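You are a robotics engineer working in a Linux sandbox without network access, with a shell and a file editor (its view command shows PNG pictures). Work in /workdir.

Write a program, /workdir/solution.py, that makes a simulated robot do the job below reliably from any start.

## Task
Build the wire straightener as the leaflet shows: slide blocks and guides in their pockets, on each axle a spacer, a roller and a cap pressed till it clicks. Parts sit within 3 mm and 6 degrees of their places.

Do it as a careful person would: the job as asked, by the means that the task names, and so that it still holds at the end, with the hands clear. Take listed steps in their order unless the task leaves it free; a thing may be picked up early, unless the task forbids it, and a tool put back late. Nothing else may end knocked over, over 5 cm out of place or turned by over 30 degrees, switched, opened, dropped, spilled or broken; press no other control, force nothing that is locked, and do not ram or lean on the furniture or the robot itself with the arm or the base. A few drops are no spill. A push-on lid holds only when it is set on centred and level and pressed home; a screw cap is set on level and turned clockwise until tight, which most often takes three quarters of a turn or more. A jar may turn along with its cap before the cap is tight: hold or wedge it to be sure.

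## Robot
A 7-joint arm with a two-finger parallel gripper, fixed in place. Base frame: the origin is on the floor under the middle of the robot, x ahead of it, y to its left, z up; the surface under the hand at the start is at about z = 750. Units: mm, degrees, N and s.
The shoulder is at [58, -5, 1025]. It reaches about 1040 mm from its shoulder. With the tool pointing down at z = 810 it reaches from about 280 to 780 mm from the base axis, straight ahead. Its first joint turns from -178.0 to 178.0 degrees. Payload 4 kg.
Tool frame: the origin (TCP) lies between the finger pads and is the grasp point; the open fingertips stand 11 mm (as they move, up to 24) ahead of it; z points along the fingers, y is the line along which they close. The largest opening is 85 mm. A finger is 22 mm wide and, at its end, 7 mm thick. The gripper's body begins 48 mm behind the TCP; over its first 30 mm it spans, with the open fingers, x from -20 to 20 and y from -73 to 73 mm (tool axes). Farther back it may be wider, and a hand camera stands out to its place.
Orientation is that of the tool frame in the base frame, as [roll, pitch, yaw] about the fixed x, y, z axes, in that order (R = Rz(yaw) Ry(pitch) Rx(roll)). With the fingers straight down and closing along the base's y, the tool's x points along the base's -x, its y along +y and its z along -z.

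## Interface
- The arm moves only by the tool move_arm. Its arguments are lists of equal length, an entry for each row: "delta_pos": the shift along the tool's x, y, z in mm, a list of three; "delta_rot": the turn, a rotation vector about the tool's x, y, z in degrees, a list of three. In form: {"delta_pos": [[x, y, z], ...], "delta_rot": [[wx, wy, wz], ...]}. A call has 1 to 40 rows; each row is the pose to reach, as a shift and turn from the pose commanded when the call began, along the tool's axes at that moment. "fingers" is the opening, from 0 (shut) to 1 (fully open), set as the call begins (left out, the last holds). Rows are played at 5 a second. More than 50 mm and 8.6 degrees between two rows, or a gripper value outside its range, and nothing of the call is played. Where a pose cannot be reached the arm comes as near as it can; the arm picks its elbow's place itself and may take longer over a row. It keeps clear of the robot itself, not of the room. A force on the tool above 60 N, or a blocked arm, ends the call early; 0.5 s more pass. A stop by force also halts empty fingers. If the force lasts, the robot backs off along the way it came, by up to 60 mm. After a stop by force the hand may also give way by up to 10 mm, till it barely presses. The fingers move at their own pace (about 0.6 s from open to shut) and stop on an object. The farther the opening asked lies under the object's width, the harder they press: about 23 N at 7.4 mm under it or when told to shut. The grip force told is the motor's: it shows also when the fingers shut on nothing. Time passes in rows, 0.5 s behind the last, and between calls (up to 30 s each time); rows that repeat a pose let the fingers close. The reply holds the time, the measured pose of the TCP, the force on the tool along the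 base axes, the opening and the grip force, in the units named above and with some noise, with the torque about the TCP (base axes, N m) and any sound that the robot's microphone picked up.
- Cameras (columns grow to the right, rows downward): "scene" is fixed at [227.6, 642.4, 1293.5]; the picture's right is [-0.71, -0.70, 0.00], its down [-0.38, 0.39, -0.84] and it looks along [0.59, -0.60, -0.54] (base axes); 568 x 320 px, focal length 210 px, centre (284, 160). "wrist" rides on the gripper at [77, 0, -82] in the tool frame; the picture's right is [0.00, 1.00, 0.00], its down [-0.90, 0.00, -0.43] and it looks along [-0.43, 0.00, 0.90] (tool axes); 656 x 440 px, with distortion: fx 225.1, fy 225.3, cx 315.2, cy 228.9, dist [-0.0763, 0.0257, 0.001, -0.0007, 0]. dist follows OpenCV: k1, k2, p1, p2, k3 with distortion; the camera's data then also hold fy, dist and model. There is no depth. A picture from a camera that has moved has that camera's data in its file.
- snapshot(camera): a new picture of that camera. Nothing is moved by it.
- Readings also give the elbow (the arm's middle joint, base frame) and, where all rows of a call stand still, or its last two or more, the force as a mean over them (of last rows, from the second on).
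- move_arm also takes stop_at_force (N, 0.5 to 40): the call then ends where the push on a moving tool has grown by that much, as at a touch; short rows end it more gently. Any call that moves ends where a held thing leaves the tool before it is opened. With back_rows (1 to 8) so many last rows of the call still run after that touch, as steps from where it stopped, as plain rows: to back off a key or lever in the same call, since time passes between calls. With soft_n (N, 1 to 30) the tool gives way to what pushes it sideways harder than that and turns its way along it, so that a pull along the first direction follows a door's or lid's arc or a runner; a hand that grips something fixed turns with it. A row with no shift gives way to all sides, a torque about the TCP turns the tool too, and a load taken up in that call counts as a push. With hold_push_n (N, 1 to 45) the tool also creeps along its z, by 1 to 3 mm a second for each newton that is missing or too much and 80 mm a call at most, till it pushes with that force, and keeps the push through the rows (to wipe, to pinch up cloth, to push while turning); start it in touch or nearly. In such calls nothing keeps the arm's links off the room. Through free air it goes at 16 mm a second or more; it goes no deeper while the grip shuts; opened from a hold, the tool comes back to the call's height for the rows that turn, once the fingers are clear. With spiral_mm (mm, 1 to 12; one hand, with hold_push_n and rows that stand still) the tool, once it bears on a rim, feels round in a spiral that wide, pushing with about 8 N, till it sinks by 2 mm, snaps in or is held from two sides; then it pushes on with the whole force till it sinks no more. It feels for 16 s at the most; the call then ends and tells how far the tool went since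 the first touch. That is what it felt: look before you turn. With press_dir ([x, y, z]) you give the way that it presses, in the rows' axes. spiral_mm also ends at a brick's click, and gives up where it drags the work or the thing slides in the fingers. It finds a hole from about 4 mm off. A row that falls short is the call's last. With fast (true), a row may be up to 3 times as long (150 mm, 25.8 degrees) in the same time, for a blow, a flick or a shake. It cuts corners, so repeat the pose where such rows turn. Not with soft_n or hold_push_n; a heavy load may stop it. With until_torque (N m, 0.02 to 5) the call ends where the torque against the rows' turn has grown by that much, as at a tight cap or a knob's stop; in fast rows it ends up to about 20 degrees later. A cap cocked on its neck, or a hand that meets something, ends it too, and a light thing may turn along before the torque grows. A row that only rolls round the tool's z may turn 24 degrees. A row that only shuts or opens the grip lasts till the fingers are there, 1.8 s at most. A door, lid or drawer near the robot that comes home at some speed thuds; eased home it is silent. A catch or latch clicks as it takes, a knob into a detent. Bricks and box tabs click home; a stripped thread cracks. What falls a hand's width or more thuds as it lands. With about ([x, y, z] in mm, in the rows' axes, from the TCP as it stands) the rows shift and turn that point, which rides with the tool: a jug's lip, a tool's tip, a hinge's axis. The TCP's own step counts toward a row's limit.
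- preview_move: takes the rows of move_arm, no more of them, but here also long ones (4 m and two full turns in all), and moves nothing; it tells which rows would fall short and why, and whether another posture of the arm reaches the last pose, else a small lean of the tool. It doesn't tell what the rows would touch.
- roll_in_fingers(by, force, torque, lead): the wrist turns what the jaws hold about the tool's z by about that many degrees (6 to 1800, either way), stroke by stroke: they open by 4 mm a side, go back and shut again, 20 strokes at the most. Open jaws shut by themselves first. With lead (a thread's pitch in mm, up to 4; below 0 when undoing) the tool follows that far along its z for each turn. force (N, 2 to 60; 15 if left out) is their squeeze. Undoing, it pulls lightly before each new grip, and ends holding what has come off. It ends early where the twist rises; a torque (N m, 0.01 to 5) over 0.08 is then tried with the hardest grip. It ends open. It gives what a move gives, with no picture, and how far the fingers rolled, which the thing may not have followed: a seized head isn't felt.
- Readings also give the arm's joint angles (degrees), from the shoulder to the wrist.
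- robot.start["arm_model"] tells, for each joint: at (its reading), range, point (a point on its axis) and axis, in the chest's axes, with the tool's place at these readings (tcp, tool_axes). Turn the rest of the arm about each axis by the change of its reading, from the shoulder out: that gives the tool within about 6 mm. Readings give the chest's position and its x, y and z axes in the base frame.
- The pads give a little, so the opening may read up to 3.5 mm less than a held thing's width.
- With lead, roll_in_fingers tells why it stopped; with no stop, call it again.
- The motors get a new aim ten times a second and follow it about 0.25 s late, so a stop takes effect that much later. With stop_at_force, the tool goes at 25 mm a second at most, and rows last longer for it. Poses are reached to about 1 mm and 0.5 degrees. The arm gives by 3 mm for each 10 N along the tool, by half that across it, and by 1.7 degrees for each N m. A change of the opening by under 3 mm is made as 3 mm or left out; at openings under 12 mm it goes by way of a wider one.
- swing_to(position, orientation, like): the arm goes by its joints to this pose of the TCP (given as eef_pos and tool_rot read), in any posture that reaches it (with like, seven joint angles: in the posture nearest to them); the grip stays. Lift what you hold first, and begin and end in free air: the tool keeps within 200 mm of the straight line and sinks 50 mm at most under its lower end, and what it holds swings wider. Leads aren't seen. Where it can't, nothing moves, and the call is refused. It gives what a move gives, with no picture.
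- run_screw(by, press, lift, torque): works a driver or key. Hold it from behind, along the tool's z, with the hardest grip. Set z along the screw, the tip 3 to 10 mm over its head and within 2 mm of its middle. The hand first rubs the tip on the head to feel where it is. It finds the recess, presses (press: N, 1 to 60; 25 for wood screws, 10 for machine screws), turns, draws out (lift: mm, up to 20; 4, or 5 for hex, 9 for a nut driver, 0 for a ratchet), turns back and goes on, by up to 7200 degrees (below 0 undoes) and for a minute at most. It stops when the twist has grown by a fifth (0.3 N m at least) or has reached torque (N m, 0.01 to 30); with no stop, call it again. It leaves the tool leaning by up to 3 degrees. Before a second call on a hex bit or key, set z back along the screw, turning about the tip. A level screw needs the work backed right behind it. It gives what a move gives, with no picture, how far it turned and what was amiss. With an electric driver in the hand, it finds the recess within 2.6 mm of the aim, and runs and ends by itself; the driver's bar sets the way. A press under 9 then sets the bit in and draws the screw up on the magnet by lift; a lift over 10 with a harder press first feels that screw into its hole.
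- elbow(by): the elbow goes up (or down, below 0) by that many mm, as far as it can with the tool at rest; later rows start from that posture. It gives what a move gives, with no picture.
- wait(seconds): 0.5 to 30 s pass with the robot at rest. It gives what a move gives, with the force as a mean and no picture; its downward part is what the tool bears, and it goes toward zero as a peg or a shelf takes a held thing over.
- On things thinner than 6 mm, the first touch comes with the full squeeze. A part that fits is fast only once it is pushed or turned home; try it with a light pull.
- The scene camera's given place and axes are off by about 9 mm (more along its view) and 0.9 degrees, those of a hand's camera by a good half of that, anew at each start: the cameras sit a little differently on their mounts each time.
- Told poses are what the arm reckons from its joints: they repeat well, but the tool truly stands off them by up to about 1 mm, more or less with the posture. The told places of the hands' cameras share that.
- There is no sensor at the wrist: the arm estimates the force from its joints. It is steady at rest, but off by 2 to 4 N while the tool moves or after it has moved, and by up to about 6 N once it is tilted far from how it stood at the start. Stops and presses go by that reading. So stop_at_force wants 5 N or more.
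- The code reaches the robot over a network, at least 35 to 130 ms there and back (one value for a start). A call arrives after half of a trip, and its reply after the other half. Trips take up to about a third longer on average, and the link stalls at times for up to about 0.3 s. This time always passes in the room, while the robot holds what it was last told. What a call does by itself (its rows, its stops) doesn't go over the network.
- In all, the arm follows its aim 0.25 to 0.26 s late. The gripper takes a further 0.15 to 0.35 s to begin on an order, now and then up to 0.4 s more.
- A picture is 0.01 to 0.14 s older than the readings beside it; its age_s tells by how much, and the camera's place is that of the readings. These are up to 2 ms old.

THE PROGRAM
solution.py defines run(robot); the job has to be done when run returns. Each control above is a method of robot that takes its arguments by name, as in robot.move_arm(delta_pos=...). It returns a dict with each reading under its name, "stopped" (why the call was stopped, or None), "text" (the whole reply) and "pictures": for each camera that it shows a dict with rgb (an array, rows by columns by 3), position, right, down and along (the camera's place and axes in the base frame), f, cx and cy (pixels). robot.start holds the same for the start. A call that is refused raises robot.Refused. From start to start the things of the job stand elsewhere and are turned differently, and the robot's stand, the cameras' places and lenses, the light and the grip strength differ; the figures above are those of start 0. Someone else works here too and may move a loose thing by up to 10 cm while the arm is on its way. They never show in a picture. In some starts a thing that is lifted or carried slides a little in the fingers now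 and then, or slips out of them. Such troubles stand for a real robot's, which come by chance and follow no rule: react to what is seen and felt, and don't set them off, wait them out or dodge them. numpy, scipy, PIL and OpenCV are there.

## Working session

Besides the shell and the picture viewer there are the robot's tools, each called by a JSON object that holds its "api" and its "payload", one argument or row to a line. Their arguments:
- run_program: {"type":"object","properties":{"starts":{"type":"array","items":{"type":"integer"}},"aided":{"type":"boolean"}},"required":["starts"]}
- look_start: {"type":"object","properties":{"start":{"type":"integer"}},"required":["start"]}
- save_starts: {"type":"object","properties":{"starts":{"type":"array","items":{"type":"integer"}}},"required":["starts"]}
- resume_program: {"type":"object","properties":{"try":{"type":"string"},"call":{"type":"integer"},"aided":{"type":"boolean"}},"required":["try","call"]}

Start 0 reads:
time_s: 0.0
eef_pos: [442.7, 123.4, 1109.9]
tool_rot: [180.0, 0.0, -180.0]
wrist_force: [0.0, 0.0, 0.0]
wrist_torque: [0.0, 0.0, 0.0]
grip_width: 85.2
finger_force: 0.0
joint angles: [-27.2, 25.4, -71.1, 79.4, 23.9, 91.7, 138.7]
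elbow: [211.0, -89.0, 1407.1]
chest position: [-0.1, 0.0, 1025.0]
chest axes: [[1.0, 0.0, 0.0], [0.0, 1.0, 0.0], [0.0, 0.0, 1.0]]
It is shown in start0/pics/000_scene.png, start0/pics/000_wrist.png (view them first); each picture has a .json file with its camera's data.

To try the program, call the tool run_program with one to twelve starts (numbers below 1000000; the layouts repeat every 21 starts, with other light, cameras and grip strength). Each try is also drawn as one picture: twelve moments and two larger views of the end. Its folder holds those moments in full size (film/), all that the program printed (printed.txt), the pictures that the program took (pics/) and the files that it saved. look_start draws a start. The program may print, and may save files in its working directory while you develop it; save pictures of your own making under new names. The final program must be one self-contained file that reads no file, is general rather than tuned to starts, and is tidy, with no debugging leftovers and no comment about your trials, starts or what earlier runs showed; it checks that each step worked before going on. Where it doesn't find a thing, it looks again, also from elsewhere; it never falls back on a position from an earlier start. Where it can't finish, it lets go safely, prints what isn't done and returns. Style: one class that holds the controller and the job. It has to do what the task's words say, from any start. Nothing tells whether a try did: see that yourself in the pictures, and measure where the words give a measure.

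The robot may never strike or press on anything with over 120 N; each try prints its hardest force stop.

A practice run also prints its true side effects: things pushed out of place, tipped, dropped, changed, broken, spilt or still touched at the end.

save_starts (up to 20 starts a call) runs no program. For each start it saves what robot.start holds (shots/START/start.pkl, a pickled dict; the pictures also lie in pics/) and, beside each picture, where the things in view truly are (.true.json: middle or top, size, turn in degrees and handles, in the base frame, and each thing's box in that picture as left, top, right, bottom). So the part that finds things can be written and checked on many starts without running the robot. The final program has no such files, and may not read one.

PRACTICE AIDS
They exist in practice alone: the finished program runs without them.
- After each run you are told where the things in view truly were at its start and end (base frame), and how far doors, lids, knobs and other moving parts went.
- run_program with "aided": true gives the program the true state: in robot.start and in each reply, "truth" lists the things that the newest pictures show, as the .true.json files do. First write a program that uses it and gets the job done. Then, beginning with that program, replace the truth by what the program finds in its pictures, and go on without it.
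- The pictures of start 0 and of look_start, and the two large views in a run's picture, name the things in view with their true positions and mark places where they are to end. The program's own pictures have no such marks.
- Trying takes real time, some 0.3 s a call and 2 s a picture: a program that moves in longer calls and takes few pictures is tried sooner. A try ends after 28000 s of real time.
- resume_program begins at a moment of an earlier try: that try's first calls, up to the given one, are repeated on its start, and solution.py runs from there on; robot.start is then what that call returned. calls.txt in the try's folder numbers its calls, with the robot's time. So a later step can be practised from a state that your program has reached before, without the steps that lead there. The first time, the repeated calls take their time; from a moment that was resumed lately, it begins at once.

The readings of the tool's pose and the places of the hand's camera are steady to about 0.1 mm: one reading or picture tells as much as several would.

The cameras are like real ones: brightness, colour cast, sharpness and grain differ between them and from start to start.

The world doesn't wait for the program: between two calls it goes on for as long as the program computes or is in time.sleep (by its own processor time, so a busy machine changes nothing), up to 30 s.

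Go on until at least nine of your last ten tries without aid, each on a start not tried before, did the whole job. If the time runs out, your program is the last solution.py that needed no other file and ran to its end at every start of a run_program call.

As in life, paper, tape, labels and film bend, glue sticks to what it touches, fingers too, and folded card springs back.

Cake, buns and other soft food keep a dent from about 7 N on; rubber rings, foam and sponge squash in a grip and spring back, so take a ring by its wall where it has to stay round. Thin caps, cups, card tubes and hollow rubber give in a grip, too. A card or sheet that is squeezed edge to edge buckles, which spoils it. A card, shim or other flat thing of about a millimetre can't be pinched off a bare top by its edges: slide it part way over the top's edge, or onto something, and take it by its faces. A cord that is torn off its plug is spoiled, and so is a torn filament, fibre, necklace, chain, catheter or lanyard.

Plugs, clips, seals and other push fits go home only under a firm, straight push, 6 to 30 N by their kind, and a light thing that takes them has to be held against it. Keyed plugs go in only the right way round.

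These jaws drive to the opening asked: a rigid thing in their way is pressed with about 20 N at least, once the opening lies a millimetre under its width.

```bash
cd /workdir; ls -laR . | head -50; cat start0/pics/*.json; nproc; free -g; python3 -c "import cv2, scipy, numpy; print(cv2.__version__, scipy.__version__, numpy.__version__)"; pip list 2>/dev/null
```

```text
.:
total 16
drwxr-xr-x  4 agent agent 4096 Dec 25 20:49 .
drwxr-xr-x 22 root  root  4096 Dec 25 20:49 ..
drwxr-xr-x  2 agent agent 4096 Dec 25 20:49 pics
drwxr-xr-x  3 agent agent 4096 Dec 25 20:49 start0

./pics:
total 8
drwxr-xr-x 2 agent agent 4096 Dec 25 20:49 .
drwxr-xr-x 4 agent agent 4096 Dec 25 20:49 ..

./start0:
total 12
drwxr-xr-x 3 agent agent 4096 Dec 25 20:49 .
drwxr-xr-x 4 agent agent 4096 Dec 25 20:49 ..
drwxr-xr-x 2 agent agent 4096 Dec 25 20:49 pics

./start0/pics:
total 688
drwxr-xr-x 2 agent agent   4096 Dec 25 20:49 .
drwxr-xr-x 3 agent agent   4096 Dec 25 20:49 ..
-rw-r--r-- 1 agent agent    192 Jan  1  1970 000_scene.json
-rw-r--r-- 1 agent agent 236571 Jan  1  1970 000_scene.png
-rw-r--r-- 1 agent agent    273 Jan  1  1970 000_wrist.json
-rw-r--r-- 1 agent agent 450242 Jan  1  1970 000_wrist.png
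{"position": [227.6, 642.4, 1293.5], "right": [-0.712, -0.7022, 0.0], "down": [-0.381, 0.3863, -0.84], "along": [0.5898, -0.598, -0.5426], "f": 210.4, "cx": 284.0, "cy": 160.0, "age_s": 0.025}{"position": [364.6, 123.7, 1191.3], "right": [0.0004, 1.0, -0.0001], "down": [0.9027, -0.0003, 0.4304], "along": [0.4304, -0.0003, -0.9027], "f": 225.1, "cx": 315.2, "cy": 228.9, "fy": 225.3, "dist": [-0.0763, 0.0257, 0.001, -0.0007, 0], "model": "radial", "age_s": 0.032}2
               total        used        free      shared  buff/cache   available
Mem:               3           0           3           0           0           3
Swap:              0           0           0
4.12.0 1.16.1 2.3.5
```

View /workdir/start0/pics/000_scene.png

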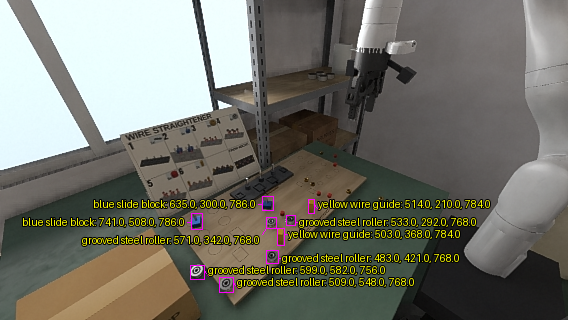

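View /workdir/start0/pics/000_wrist.png

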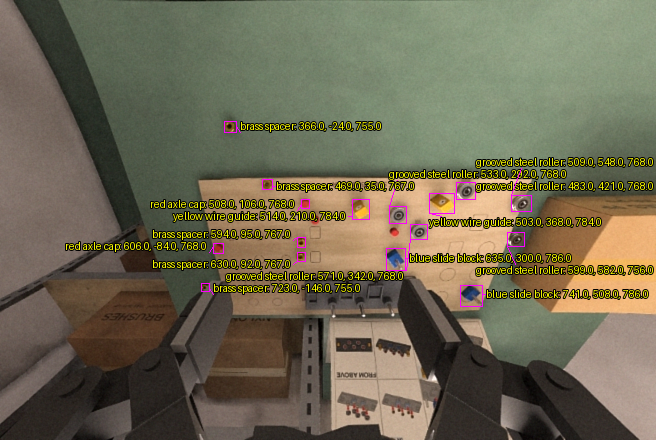

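{"api": "save_starts", "payload": {
  "starts": [0,1,2,3,4,5,6,7,8,9,10,11,12,13,14,15,16,17,18,19]
}}

```text
shots/0: start.pkl, pics/000_scene.true.json, pics/000_wrist.true.json
shots/1: start.pkl, pics/000_scene.true.json, pics/000_wrist.true.json
shots/2: start.pkl, pics/000_scene.true.json, pics/000_wrist.true.json
shots/3: start.pkl, pics/000_scene.true.json, pics/000_wrist.true.json
shots/4: start.pkl, pics/000_scene.true.json, pics/000_wrist.true.json
shots/5: start.pkl, pics/000_scene.true.json, pics/000_wrist.true.json
shots/6: start.pkl, pics/000_scene.true.json, pics/000_wrist.true.json
shots/7: start.pkl, pics/000_scene.true.json, pics/000_wrist.true.json
shots/8: start.pkl, pics/000_scene.true.json, pics/000_wrist.true.json
shots/9: start.pkl, pics/000_scene.true.json, pics/000_wrist.true.json
shots/10: start.pkl, pics/000_scene.true.json, pics/000_wrist.true.json
shots/11: start.pkl, pics/000_scene.true.json, pics/000_wrist.true.json
shots/12: start.pkl, pics/000_scene.true.json, pics/000_wrist.true.json
shots/13: start.pkl, pics/000_scene.true.json, pics/000_wrist.true.json
shots/14: start.pkl, pics/000_scene.true.json, pics/000_wrist.true.json
shots/15: start.pkl, pics/000_scene.true.json, pics/000_wrist.true.json
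shots/16: start.pkl, pics/000_scene.true.json, pics/000_wrist.true.json
shots/17: start.pkl, pics/000_scene.true.json, pics/000_wrist.true.json
shots/18: start.pkl, pics/000_scene.true.json, pics/000_wrist.true.json
shots/19: start.pkl, pics/000_scene.true.json, pics/000_wrist.true.json
```

```bash
cd /workdir; ls -R shots | head -30; cat shots/0/pics/*wrist*.true.json; echo; cat shots/0/pics/*scene*.true.json; which gcc g++ cc; python3 -V; python3 -c "help('modules')" 2>/dev/null | tail -80
```

```text
shots:
0
1
10
11
12
13
14
15
16
17
18
19
2
3
4
5
6
7
8
9

shots/0:
pics
start.pkl

shots/0/pics:
000_scene.json
000_scene.png
000_scene.true.json
{"time_s": 0.0, "things": [{"name": "blue slide block", "centre": [741.0, 508.0, 786.0], "size": [26.0, 32.0, 49.0], "yaw": 60.0, "tilt": 0, "foot_top_z": [762.0, 811.0], "box": [460, 285, 482, 306]}, {"name": "blue slide block", "centre": [635.0, 300.0, 786.0], "size": [26.0, 32.0, 49.0], "yaw": 128.0, "tilt": 0, "foot_top_z": [762.0, 811.0], "box": [386, 248, 405, 270]}, {"name": "yellow wire guide", "centre": [503.0, 368.0, 784.0], "size": [16.0, 22.0, 45.0], "yaw": -139.0, "tilt": 0, "foot_top_z": [762.0, 807.0], "box": [429, 193, 454, 213]}, {"name": "yellow wire guide", "centre": [514.0, 210.0, 784.0], "size": [16.0, 22.0, 45.0], "yaw": -145.0, "tilt": 0, "foot_top_z": [762.0, 807.0], "box": [352, 199, 369, 219]}, {"name": "brass spacer", "centre": [594.0, 95.0, 767.0], "size": [18.0, 18.0, 10.0], "yaw": -166.0, "tilt": 0, "foot_top_z": [762.0, 772.0], "box": [297, 237, 305, 247]}, {"name": "grooved steel roller", "centre": [483.0, 421.0, 768.0], "size": [32.0, 32.0, 12.0], "yaw": -8.0, "tilt": 0, "foot_top_z": [762.0, 774.0], "box": [456, 182, 475, 199]}, {"name": "brass spacer", "centre": [366.0, -24.0, 755.0], "size":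 [18.0, 18.0, 10.0], "yaw": -26.0, "tilt": 0, "foot_top_z": [750.0, 760.0], "box": [224, 121, 236, 132]}, {"name": "grooved steel roller", "centre": [533.0, 292.0, 768.0], "size": [32.0, 32.0, 12.0], "yaw": 81.0, "tilt": 0, "foot_top_z": [762.0, 774.0], "box": [389, 206, 406, 223]}, {"name": "brass spacer", "centre": [723.0, -146.0, 755.0], "size": [18.0, 18.0, 10.0], "yaw": 30.0, "tilt": 0, "foot_top_z": [750.0, 760.0], "box": [201, 283, 209, 291]}, {"name": "grooved steel roller", "centre": [599.0, 582.0, 756.0], "size": [32.0, 32.0, 12.0], "yaw": -97.0, "tilt": 0, "foot_top_z": [750.0, 762.0], "box": [507, 232, 524, 246]}, {"name": "brass spacer", "centre": [469.0, 35.0, 767.0], "size": [18.0, 18.0, 10.0], "yaw": 105.0, "tilt": 0, "foot_top_z": [762.0, 772.0], "box": [262, 179, 272, 189]}, {"name": "grooved steel roller", "centre": [571.0, 342.0, 768.0], "size": [32.0, 32.0, 12.0], "yaw": -103.0, "tilt": 0, "foot_top_z": [762.0, 774.0], "box": [410, 224, 427, 239]}, {"name": "brass spacer", "centre": [630.0, 92.0, 767.0], "size": [18.0, 18.0, 10.0], "yaw": 10.0, "tilt": 0, "foot_top_z": [762.0, 772.0], "box": [297, 252, 305, 261]}, {"name": "grooved steel roller", "centre": [509.0, 548.0, 768.0], "size": [32.0, 32.0, 12.0], "yaw": -178.0, "tilt": 0, "foot_top_z": [762.0, 774.0], "box": [511, 195, 531, 211]}, {"name": "red axle cap", "centre": [508.0, 106.0, 768.0], "size": [16.0, 16.0, 13.0], "yaw": 92.0, "tilt": 0, "foot_top_z": [762.0, 775.0], "box": [301, 199, 309, 208]}, {"name": "red axle cap", "centre": [606.0, -84.0, 768.0], "size": [16.0, 16.0, 13.0], "yaw": -53.0, "tilt": 0, "foot_top_z": [762.0, 775.0], "box": [213, 243, 223, 253]}]}
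{"time_s": 0.0, "things": [{"name": "blue slide block", "centre": [741.0, 508.0, 786.0], "size": [26.0, 32.0, 49.0], "yaw": 60.0, "tilt": 0, "foot_top_z": [762.0, 811.0], "box": [191, 213, 202, 229]}, {"name": "blue slide block", "centre": [635.0, 300.0, 786.0], "size": [26.0, 32.0, 49.0], "yaw": 128.0, "tilt": 0, "foot_top_z": [762.0, 811.0], "box": [262, 196, 273, 210]}, {"name": "yellow wire guide", "centre": [503.0, 368.0, 784.0], "size": [16.0, 22.0, 45.0], "yaw": -139.0, "tilt": 0, "foot_top_z": [762.0, 807.0], "box": [277, 228, 284, 245]}, {"name": "yellow wire guide", "centre": [514.0, 210.0, 784.0], "size": [16.0, 22.0, 45.0], "yaw": -145.0, "tilt": 0, "foot_top_z": [762.0, 807.0], "box": [308, 199, 314, 213]}, {"name": "brass spacer", "centre": [594.0, 95.0, 767.0], "size": [18.0, 18.0, 10.0], "yaw": -166.0, "tilt": 0, "foot_top_z": [762.0, 772.0]}, {"name": "grooved steel roller", "centre": [483.0, 421.0, 768.0], "size": [32.0, 32.0, 12.0], "yaw": -8.0, "tilt": 0, "foot_top_z": [762.0, 774.0], "box": [266, 250, 278, 263]}, {"name": "brass spacer", "centre": [366.0, -24.0, 755.0], "size": [18.0, 18.0, 10.0], "yaw": -26.0, "tilt": 0, "foot_top_z": [750.0, 760.0]}, {"name": "grooved steel roller", "centre": [533.0, 292.0, 768.0], "size": [32.0, 32.0, 12.0], "yaw": 81.0, "tilt": 0, "foot_top_z": [762.0, 774.0], "box": [286, 215, 295, 225]}, {"name": "brass spacer", "centre": [723.0, -146.0, 755.0], "size": [18.0, 18.0, 10.0], "yaw": 30.0, "tilt": 0, "foot_top_z": [750.0, 760.0]}, {"name": "grooved steel roller", "centre": [599.0, 582.0, 756.0], "size": [32.0, 32.0, 12.0], "yaw": -97.0, "tilt": 0, "foot_top_z": [750.0, 762.0], "box": [190, 265, 204, 279]}, {"name": "brass spacer", "centre": [469.0, 35.0, 767.0], "size": [18.0, 18.0, 10.0], "yaw": 105.0, "tilt": 0,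 "foot_top_z": [762.0, 772.0]}, {"name": "grooved steel roller", "centre": [571.0, 342.0, 768.0], "size": [32.0, 32.0, 12.0], "yaw": -103.0, "tilt": 0, "foot_top_z": [762.0, 774.0], "box": [266, 217, 276, 228]}, {"name": "brass spacer", "centre": [630.0, 92.0, 767.0], "size": [18.0, 18.0, 10.0], "yaw": 10.0, "tilt": 0, "foot_top_z": [762.0, 772.0]}, {"name": "grooved steel roller", "centre": [509.0, 548.0, 768.0], "size": [32.0, 32.0, 12.0], "yaw": -178.0, "tilt": 0, "foot_top_z": [762.0, 774.0], "box": [219, 277, 233, 292]}, {"name": "red axle cap", "centre": [508.0, 106.0, 768.0], "size": [16.0, 16.0, 13.0], "yaw": 92.0, "tilt": 0, "foot_top_z": [762.0, 775.0]}, {"name": "red axle cap", "centre": [606.0, -84.0, 768.0], "size": [16.0, 16.0, 13.0], "yaw": -53.0, "tilt": 0, "foot_top_z": [762.0, 775.0]}]}Python 3.13.15
__future__          _string             fileinput           resource
__hello__           _strptime           fnmatch             rlcompleter
__phello__          _struct             fractions           robot_link
_abc                _suggestions        fsspec              runpy
_aix_support        _symtable           ftplib              sched
_android_support    _sysconfig          functools           scipy
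_apple_support      _sysconfigdata__linux_x86_64-linux-gnu gc                  secrets
_ast                _testbuffer         genericpath         select
_asyncio            _testcapi           getopt              selectors
_bisect             _testclinic         getpass             shelve
_blake2             _testclinic_limited gettext             shlex
_bz2                _testexternalinspection glfw                shutil
_codecs             _testimportmultiple glob                signal
_codecs_cn          _testinternalcapi   graphlib            site
_codecs_hk          _testlimitedcapi    grp                 smtplib
_codecs_iso2022     _testmultiphase     gzip                socket
_codecs_jp          _testsinglephase    hashlib             socketserver
_codecs_kr          _thread             heapq               sqlite3
_codecs_tw          _threading_local    hmac                sre_compile
_collections        _tokenize           html                sre_constants
_collections_abc    _tracemalloc        http                sre_parse
_colorize           _typing             idlelib             ssl
_compat_pickle      _uuid               imaplib             stat
_compression        _warnings           importlib           statistics
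_contextvars        _weakref            importlib_resources string
_csv                _weakrefset         inspect             stringprep
_ctypes             _xxtestfuzz         io                  struct
_ctypes_test        _zoneinfo           ipaddress           subprocess
_curses             abc                 itertools           symtable
_curses_panel       absl                json                sys
_datetime           antigravity         keyword             sysconfig
_dbm                argparse            linecache           syslog
_decimal            array               locale              tabnanny
_elementtree        ast                 logging             tarfile
_functools          asyncio             lzma                tempfile
_gdbm               atexit              mailbox             termios
_hashlib            base64              marshal             test
_heapq              bdb                 math                textwrap
_imp                binascii            mimetypes           this
_interpchannels     bisect              mmap                threading
_interpqueues       builtins            modulefinder        time
_interpreters       bz2                 mujoco              timeit
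_io                 cProfile            multiprocessing     tkinter
_ios_support        calendar            netrc               token
_json               cmath               ntpath              tokenize
_locale             cmd                 nturl2path          tomllib
_lsprof             code                numbers             trace
_lzma               codecs              numpy               traceback
_markupbase         codeop              opcode              tracemalloc
_md5                collections         operator            tty
_multibytecodec     colorsys            optparse            turtle
_multiprocessing    compileall          os                  turtledemo
_opcode             concurrent          pathlib             types
_opcode_metadata    configparser        pdb                 typing
_operator           contextlib          pickle              typing_extensions
_osx_support        contextvars         pickletools         unicodedata
_pickle             copy                pkgutil             unittest
_posixshmem         copyreg             platform            urllib
_posixsubprocess    csv                 plistlib            uuid
_py_abc             ctypes              poplib              venv
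_pydatetime         curses              posix               warnings
_pydecimal          cv2                 posixpath           wave
_pyio               dataclasses         pprint              weakref
_pylong             datetime            profile             webbrowser
_pyrepl             dbm                 pstats              wsgiref
_queue              decimal             pty                 xml
_random             difflib             pwd                 xmlrpc
_sha1               dis                 py_compile          xxlimited
_sha2               doctest             pyclbr              xxlimited_35
_sha3               email               pydoc               xxsubtype
_signal             encodings           pydoc_data          zipapp
_sitebuiltins       ensurepip           pyexpat             zipfile
_socket             enum                queue               zipimport
_sqlite3            errno               quopri              zipp
_sre                etils               random              zlib
_ssl                faulthandler        re                  zoneinfo

Enter any module name to get more help.  Or, type "modules spam" to search
for modules whose name or summary contain the string "spam".
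which: no gcc in (/usr/local/sbin:/usr/local/bin:/usr/sbin:/usr/bin:/sbin:/bin)
which: no g++ in (/usr/local/sbin:/usr/local/bin:/usr/sbin:/usr/bin:/sbin:/bin)
which: no cc in (/usr/local/sbin:/usr/local/bin:/usr/sbin:/usr/bin:/sbin:/bin)
```

```bash
cd /workdir; python3 -c "
import pickle, numpy as np, cv2
s=pickle.load(open('shots/0/start.pkl','rb'))
for k,v in s.items():
    if k=='pictures':
        for c,p in v.items(): print(c,{a:(b.shape if a=='rgb' else b) for a,b in p.items()})
    else: print(k,v)
for c in ['scene','wrist']:
    im=s['pictures'][c]['rgb'][:,:,::-1]
    cv2.imwrite('/tmp/%s.png'%c,cv2.resize(im,None,fx=2.5,fy=2.5,interpolation=cv2.INTER_CUBIC))
im=s['pictures']['scene']['rgb'][110:220,110:300,::-1]
cv2.imwrite('/tmp/leaf.png',cv2.resize(im,None,fx=7,fy=7,interpolation=cv2.INTER_CUBIC))
"
```

```text
stopped None
text time_s: 0.0
eef_pos: [442.7, 123.4, 1109.9]
tool_rot: [180.0, 0.0, -180.0]
wrist_force: [0.0, 0.0, 0.0]
wrist_torque: [0.0, 0.0, 0.0]
grip_width: 85.2
finger_force: 0.0
joint angles: [-27.2, 25.4, -71.1, 79.4, 23.9, 91.7, 138.7]
elbow: [211.0, -89.0, 1407.1]
chest position: [-0.1, 0.0, 1025.0]
chest axes: [[1.0, 0.0, 0.0], [0.0, 1.0, 0.0], [0.0, 0.0, 1.0]]
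time_s 0.0
eef_pos [442.7, 123.4, 1109.9]
tool_rot [180.0, 0.0, -180.0]
wrist_force [0.0, 0.0, 0.0]
wrist_torque [0.0, 0.0, 0.0]
grip_width 85.2
finger_force 0.0
joint angles [-27.2, 25.4, -71.1, 79.4, 23.9, 91.7, 138.7]
elbow [211.0, -89.0, 1407.1]
chest position [-0.1, 0.0, 1025.0]
chest axes [[1.0, 0.0, 0.0], [0.0, 1.0, 0.0], [0.0, 0.0, 1.0]]
scene {'position': array([ 227.6,  642.4, 1293.5]), 'right': array([-0.712 , -0.7022,  0.    ]), 'down': array([-0.381 ,  0.3863, -0.84  ]), 'along': array([ 0.5898, -0.598 , -0.5426]), 'f': 210.4, 'cx': 284.0, 'cy': 160.0, 'age_s': 0.025, 'rgb': (320, 568, 3)}
wrist {'position': array([ 364.6,  123.7, 1191.3]), 'right': array([ 4.e-04,  1.e+00, -1.e-04]), 'down': array([ 9.027e-01, -3.000e-04,  4.304e-01]), 'along': array([ 4.304e-01, -3.000e-04, -9.027e-01]), 'f': 225.1, 'cx': 315.2, 'cy': 228.9, 'fy': 225.3, 'dist': array([-0.0763,  0.0257,  0.001 , -0.0007,  0.    ]), 'model': 'radial', 'age_s': 0.032, 'rgb': (440, 656, 3)}
arm_model {'at': [-27.18, 25.4, -71.12, 79.43, 23.94, 91.74, 138.65], 'range': [[-175.0, 175.0], [-126.0, 126.0], [-175.0, 175.0], [2.0, 145.0], [-175.0, 175.0], [-117.0, 117.0], [-175.0, 175.0]], 'point': [[60.0, 0.0, -128.4], [57.5, -4.8, 0.0], [134.9, -51.7, 190.0], [211.3, -88.6, 382.7], [363.8, 53.4, 391.4], [443.1, 123.5, 394.5], [442.9, 123.5, 227.0]], 'axis': [[0.0, 0.0, 1.0], [0.4568, 0.8896, 0.0], [-0.3815, 0.1959, -0.9034], [-0.6126, 0.6782, 0.4058], [-0.7504, -0.6603, -0.0293], [-0.6606, 0.7508, 0.0002], [0.0009, 0.0005, 1.0]], 'slides': [False, False, False, False, False, False, False], 'tcp': [442.8, 123.4, 85.0], 'tool_axes': [[-1.0, 0.0, 0.0009], [0.0, 1.0, -0.0005], [-0.0009, -0.0005, -1.0]]}
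```

View /tmp/wrist.png

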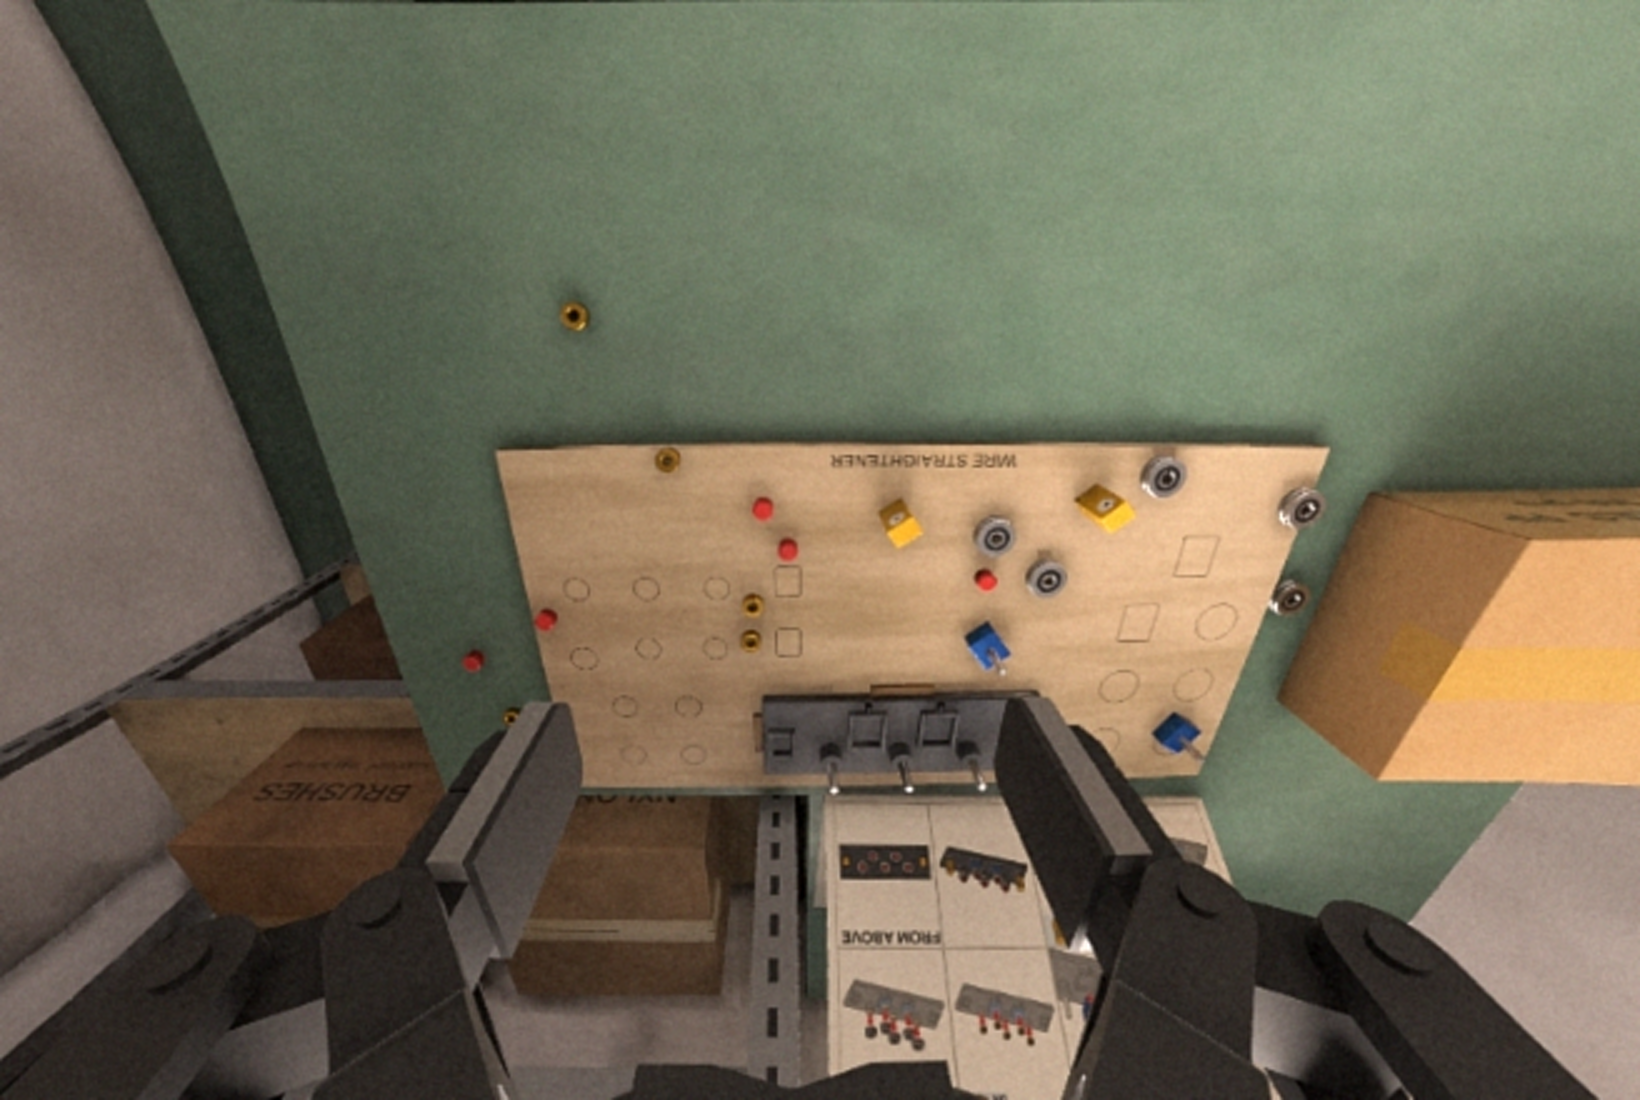

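View /tmp/leaf.png

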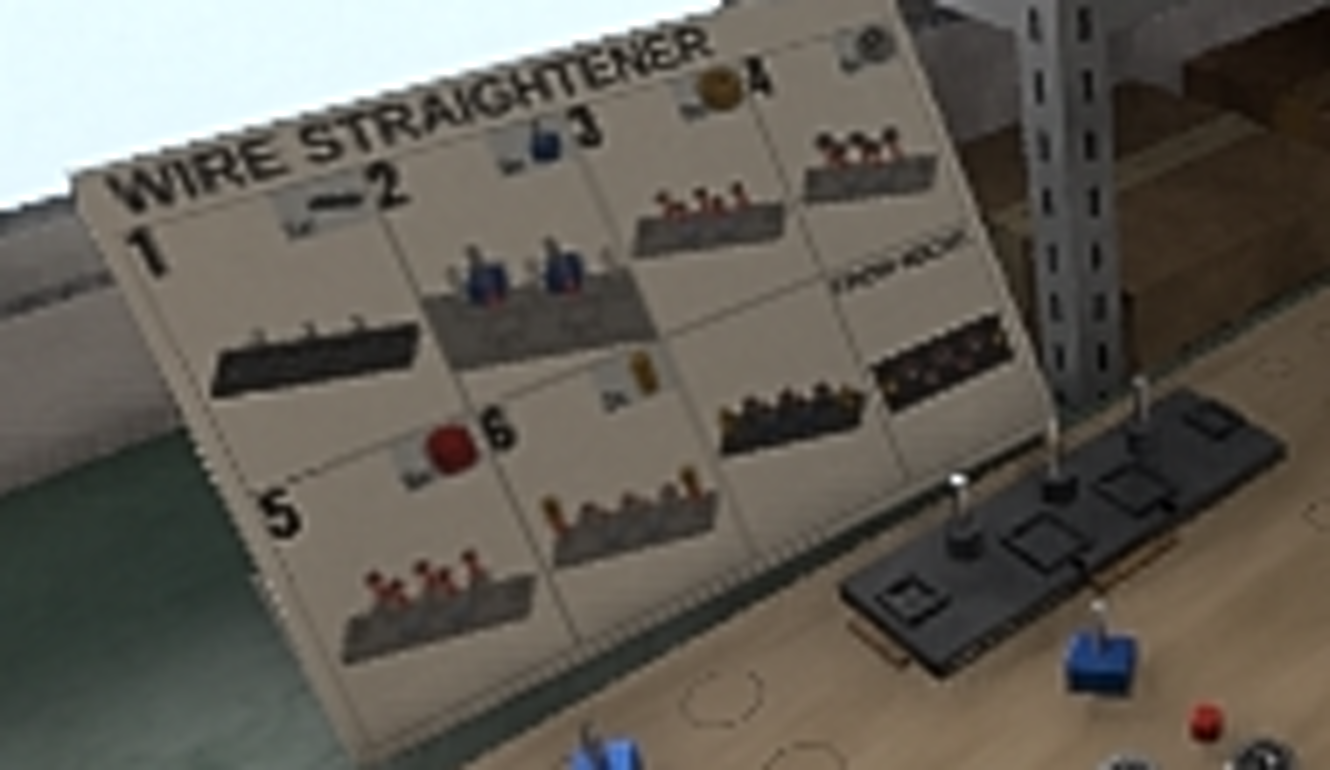

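```bash
cd /workdir; python3 -c "
import pickle, numpy as np, cv2, json
ims=[];sc=[]
for i in range(20):
    s=pickle.load(open(f'shots/{i}/start.pkl','rb'))
    im=s['pictures']['wrist']['rgb'][:,:,::-1].copy()
    cv2.putText(im,str(i),(10,30),0,1,(0,255,255),2)
    ims.append(im)
    im=s['pictures']['scene']['rgb'][:,:,::-1].copy()
    cv2.putText(im,str(i),(10,30),0,1,(0,255,255),2)
    sc.append(im)
    p=s['pictures']['wrist']
    print(i,s['eef_pos'],s['tool_rot'],s['chest position'],s['joint angles'],p['f'],p['cx'],p['cy'],p['dist'],s['pictures']['scene']['position'])
for k in range(2):
    a=ims[k*9:k*9+9]
    cv2.imwrite(f'/tmp/w{k}.png',np.vstack([np.hstack(a[j*3:j*3+3]) for j in range(3)]))
cv2.imwrite(f'/tmp/s.png',np.vstack([np.hstack(sc[j*3:j*3+3]) for j in range(4)]))
"
```

```text
0 [442.7, 123.4, 1109.9] [180.0, 0.0, -180.0] [-0.1, 0.0, 1025.0] [-27.2, 25.4, -71.1, 79.4, 23.9, 91.7, 138.7] 225.1 315.2 228.9 [-0.0763  0.0257  0.001  -0.0007  0.    ] [ 227.6  642.4 1293.5]
1 [308.0, 341.6, 1066.7] [179.9, 0.0, 179.8] [0.1, 0.0, 1024.8] [51.5, 15.5, -3.1, 84.4, 0.8, 80.0, 125.2] 225.1 315.2 228.9 [-0.0763  0.0257  0.001  -0.0007  0.    ] [ 228.3 -640.8 1297.3]
2 [454.0, 14.5, 1097.2] [-180.0, 0.0, -180.0] [-0.0, 0.2, 1024.7] [-47.6, 33.7, -87.5, 82.9, 33.8, 94.5, 143.6] 225.1 315.2 228.9 [-0.0763  0.0257  0.001  -0.0007  0.    ] [  57.6  645.9 1451.1]
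3 [348.7, 240.0, 1019.3] [179.9, 0.1, 179.9] [-0.0, -0.1, 1025.0] [28.7, 11.6, -13.2, 99.0, 2.8, 69.6, 137.2] 225.1 315.2 228.9 [-0.0763  0.0257  0.001  -0.0007  0.    ] [  52.5 -641.9 1450.9]
4 [413.9, 129.1, 1084.9] [179.9, 0.0, -180.0] [0.0, 0.1, 1024.8] [-24.3, 16.5, -58.4, 88.2, 14.0, 83.1, 145.3] 225.1 315.2 228.9 [-0.0763  0.0257  0.001  -0.0007  0.    ] [ 407.4 -642.2 1293.6]
5 [518.7, 161.8, 1087.2] [-180.0, 0.0, -180.0] [-0.1, 0.0, 1024.7] [-4.5, 29.9, -43.6, 66.9, 20.1, 90.5, 145.0] 225.1 315.2 228.9 [-0.0763  0.0257  0.001  -0.0007  0.    ] [ 403.3  642.2 1451. ]
6 [447.4, -106.6, 1055.9] [-180.0, 0.0, 180.0] [-0.1, -0.0, 1024.7] [5.0, 13.4, 26.5, 90.4, -6.1, 77.6, -157.9] 225.1 315.2 228.9 [-0.0763  0.0257  0.001  -0.0007  0.    ] [ 224.8  642.6 1451.2]
7 [465.3, 281.2, 1012.9] [179.9, 0.0, 179.9] [-0.0, 0.1, 1025.0] [25.9, 27.5, -14.1, 77.4, 6.6, 75.8, 139.9] 225.1 315.2 228.9 [-0.0763  0.0257  0.001  -0.0007  0.    ] [ 404.4 -641.4 1452.1]
8 [451.7, 51.5, 1101.3] [180.0, 0.0, -180.0] [0.0, 0.2, 1024.7] [-41.9, 33.3, -87.1, 82.1, 33.4, 95.0, 138.7] 225.1 315.2 228.9 [-0.0763  0.0257  0.001  -0.0007  0.    ] [ 220.2 -639.7 1453. ]
9 [316.6, 333.5, 1059.2] [-180.0, 0.0, -180.0] [-0.2, -0.2, 1024.9] [52.4, 15.5, 0.2, 85.8, -0.1, 78.7, 127.9] 225.1 315.2 228.9 [-0.0763  0.0257  0.001  -0.0007  0.    ] [ 401.3 -638.8 1294.5]
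10 [478.9, -246.1, 1022.9] [-179.9, 0.0, 180.0] [0.1, -0.1, 1024.8] [-8.0, 27.6, 36.6, 79.1, -16.3, 78.6, -135.3] 225.1 315.2 228.9 [-0.0763  0.0257  0.001  -0.0007  0.    ] [  60.1  499.2 1452.7]
11 [426.7, -335.8, 1066.0] [-180.0, -0.1, 179.9] [-0.1, -0.2, 1024.7] [-33.0, 26.1, 16.3, 69.5, -7.1, 85.4, -131.8] 225.1 315.2 228.9 [-0.0763  0.0257  0.001  -0.0007  0.    ] [  55.4 -640.2 1294.2]
12 [361.4, -284.6, 1095.5] [180.0, 0.0, -180.0] [0.0, 0.0, 1024.8] [-40.7, 13.8, 3.8, 81.4, -0.9, 84.8, -135.6] 225.1 315.2 228.9 [-0.0763  0.0257  0.001  -0.0007  0.    ] [  58.6  493.1 1293.9]
13 [496.5, 63.6, 1056.8] [180.0, 0.0, 180.0] [-0.0, -0.1, 1024.7] [-29.8, 30.4, -63.4, 80.9, 27.0, 85.0, 147.3] 225.1 315.2 228.9 [-0.0763  0.0257  0.001  -0.0007  0.    ] [ 223.6  641.6 1451.6]
14 [400.0, 341.5, 1010.1] [179.9, 0.0, -180.0] [0.0, 0.1, 1024.8] [44.4, 25.2, -0.8, 80.7, 0.3, 74.0, 134.7] 225.1 315.2 228.9 [-0.0763  0.0257  0.001  -0.0007  0.    ] [  49.4 -491.4 1451. ]
15 [487.8, -239.0, 1012.2] [179.9, 0.0, -180.0] [-0.1, 0.0, 1024.9] [-7.2, 28.6, 36.3, 79.5, -17.0, 77.4, -136.2] 225.1 315.2 228.9 [-0.0763  0.0257  0.001  -0.0007  0.    ] [  61.5 -500.4 1294.8]
16 [318.4, 370.0, 1049.4] [180.0, 0.0, -180.0] [0.1, 0.1, 1024.8] [54.5, 19.9, -0.7, 81.5, 0.2, 78.7, 124.9] 225.1 315.2 228.9 [-0.0763  0.0257  0.001  -0.0007  0.    ] [ 411.3 -489.7 1293.8]
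17 [500.1, -212.5, 1054.1] [180.0, 0.0, 180.0] [-0.0, -0.1, 1025.0] [-5.3, 26.7, 34.2, 73.8, -14.7, 83.8, -141.8] 225.1 315.2 228.9 [-0.0763  0.0257  0.001  -0.0007  0.    ] [ 402.9  642.1 1450.9]
18 [456.9, 50.4, 1057.7] [-180.0, 0.0, 180.0] [-0.2, 0.0, 1024.7] [-36.2, 23.6, -63.4, 88.3, 21.3, 81.3, 151.4] 225.1 315.2 228.9 [-0.0763  0.0257  0.001  -0.0007  0.    ] [ 222.5  493.8 1449.5]
19 [392.5, -239.4, 1101.6] [180.0, 0.0, 180.0] [0.1, 0.2, 1024.8] [-16.8, 13.5, 25.3, 81.7, -5.8, 86.1, -138.1] 225.1 315.2 228.9 [-0.0763  0.0257  0.001  -0.0007  0.    ] [ 407.5 -641.6 1294.4]
```

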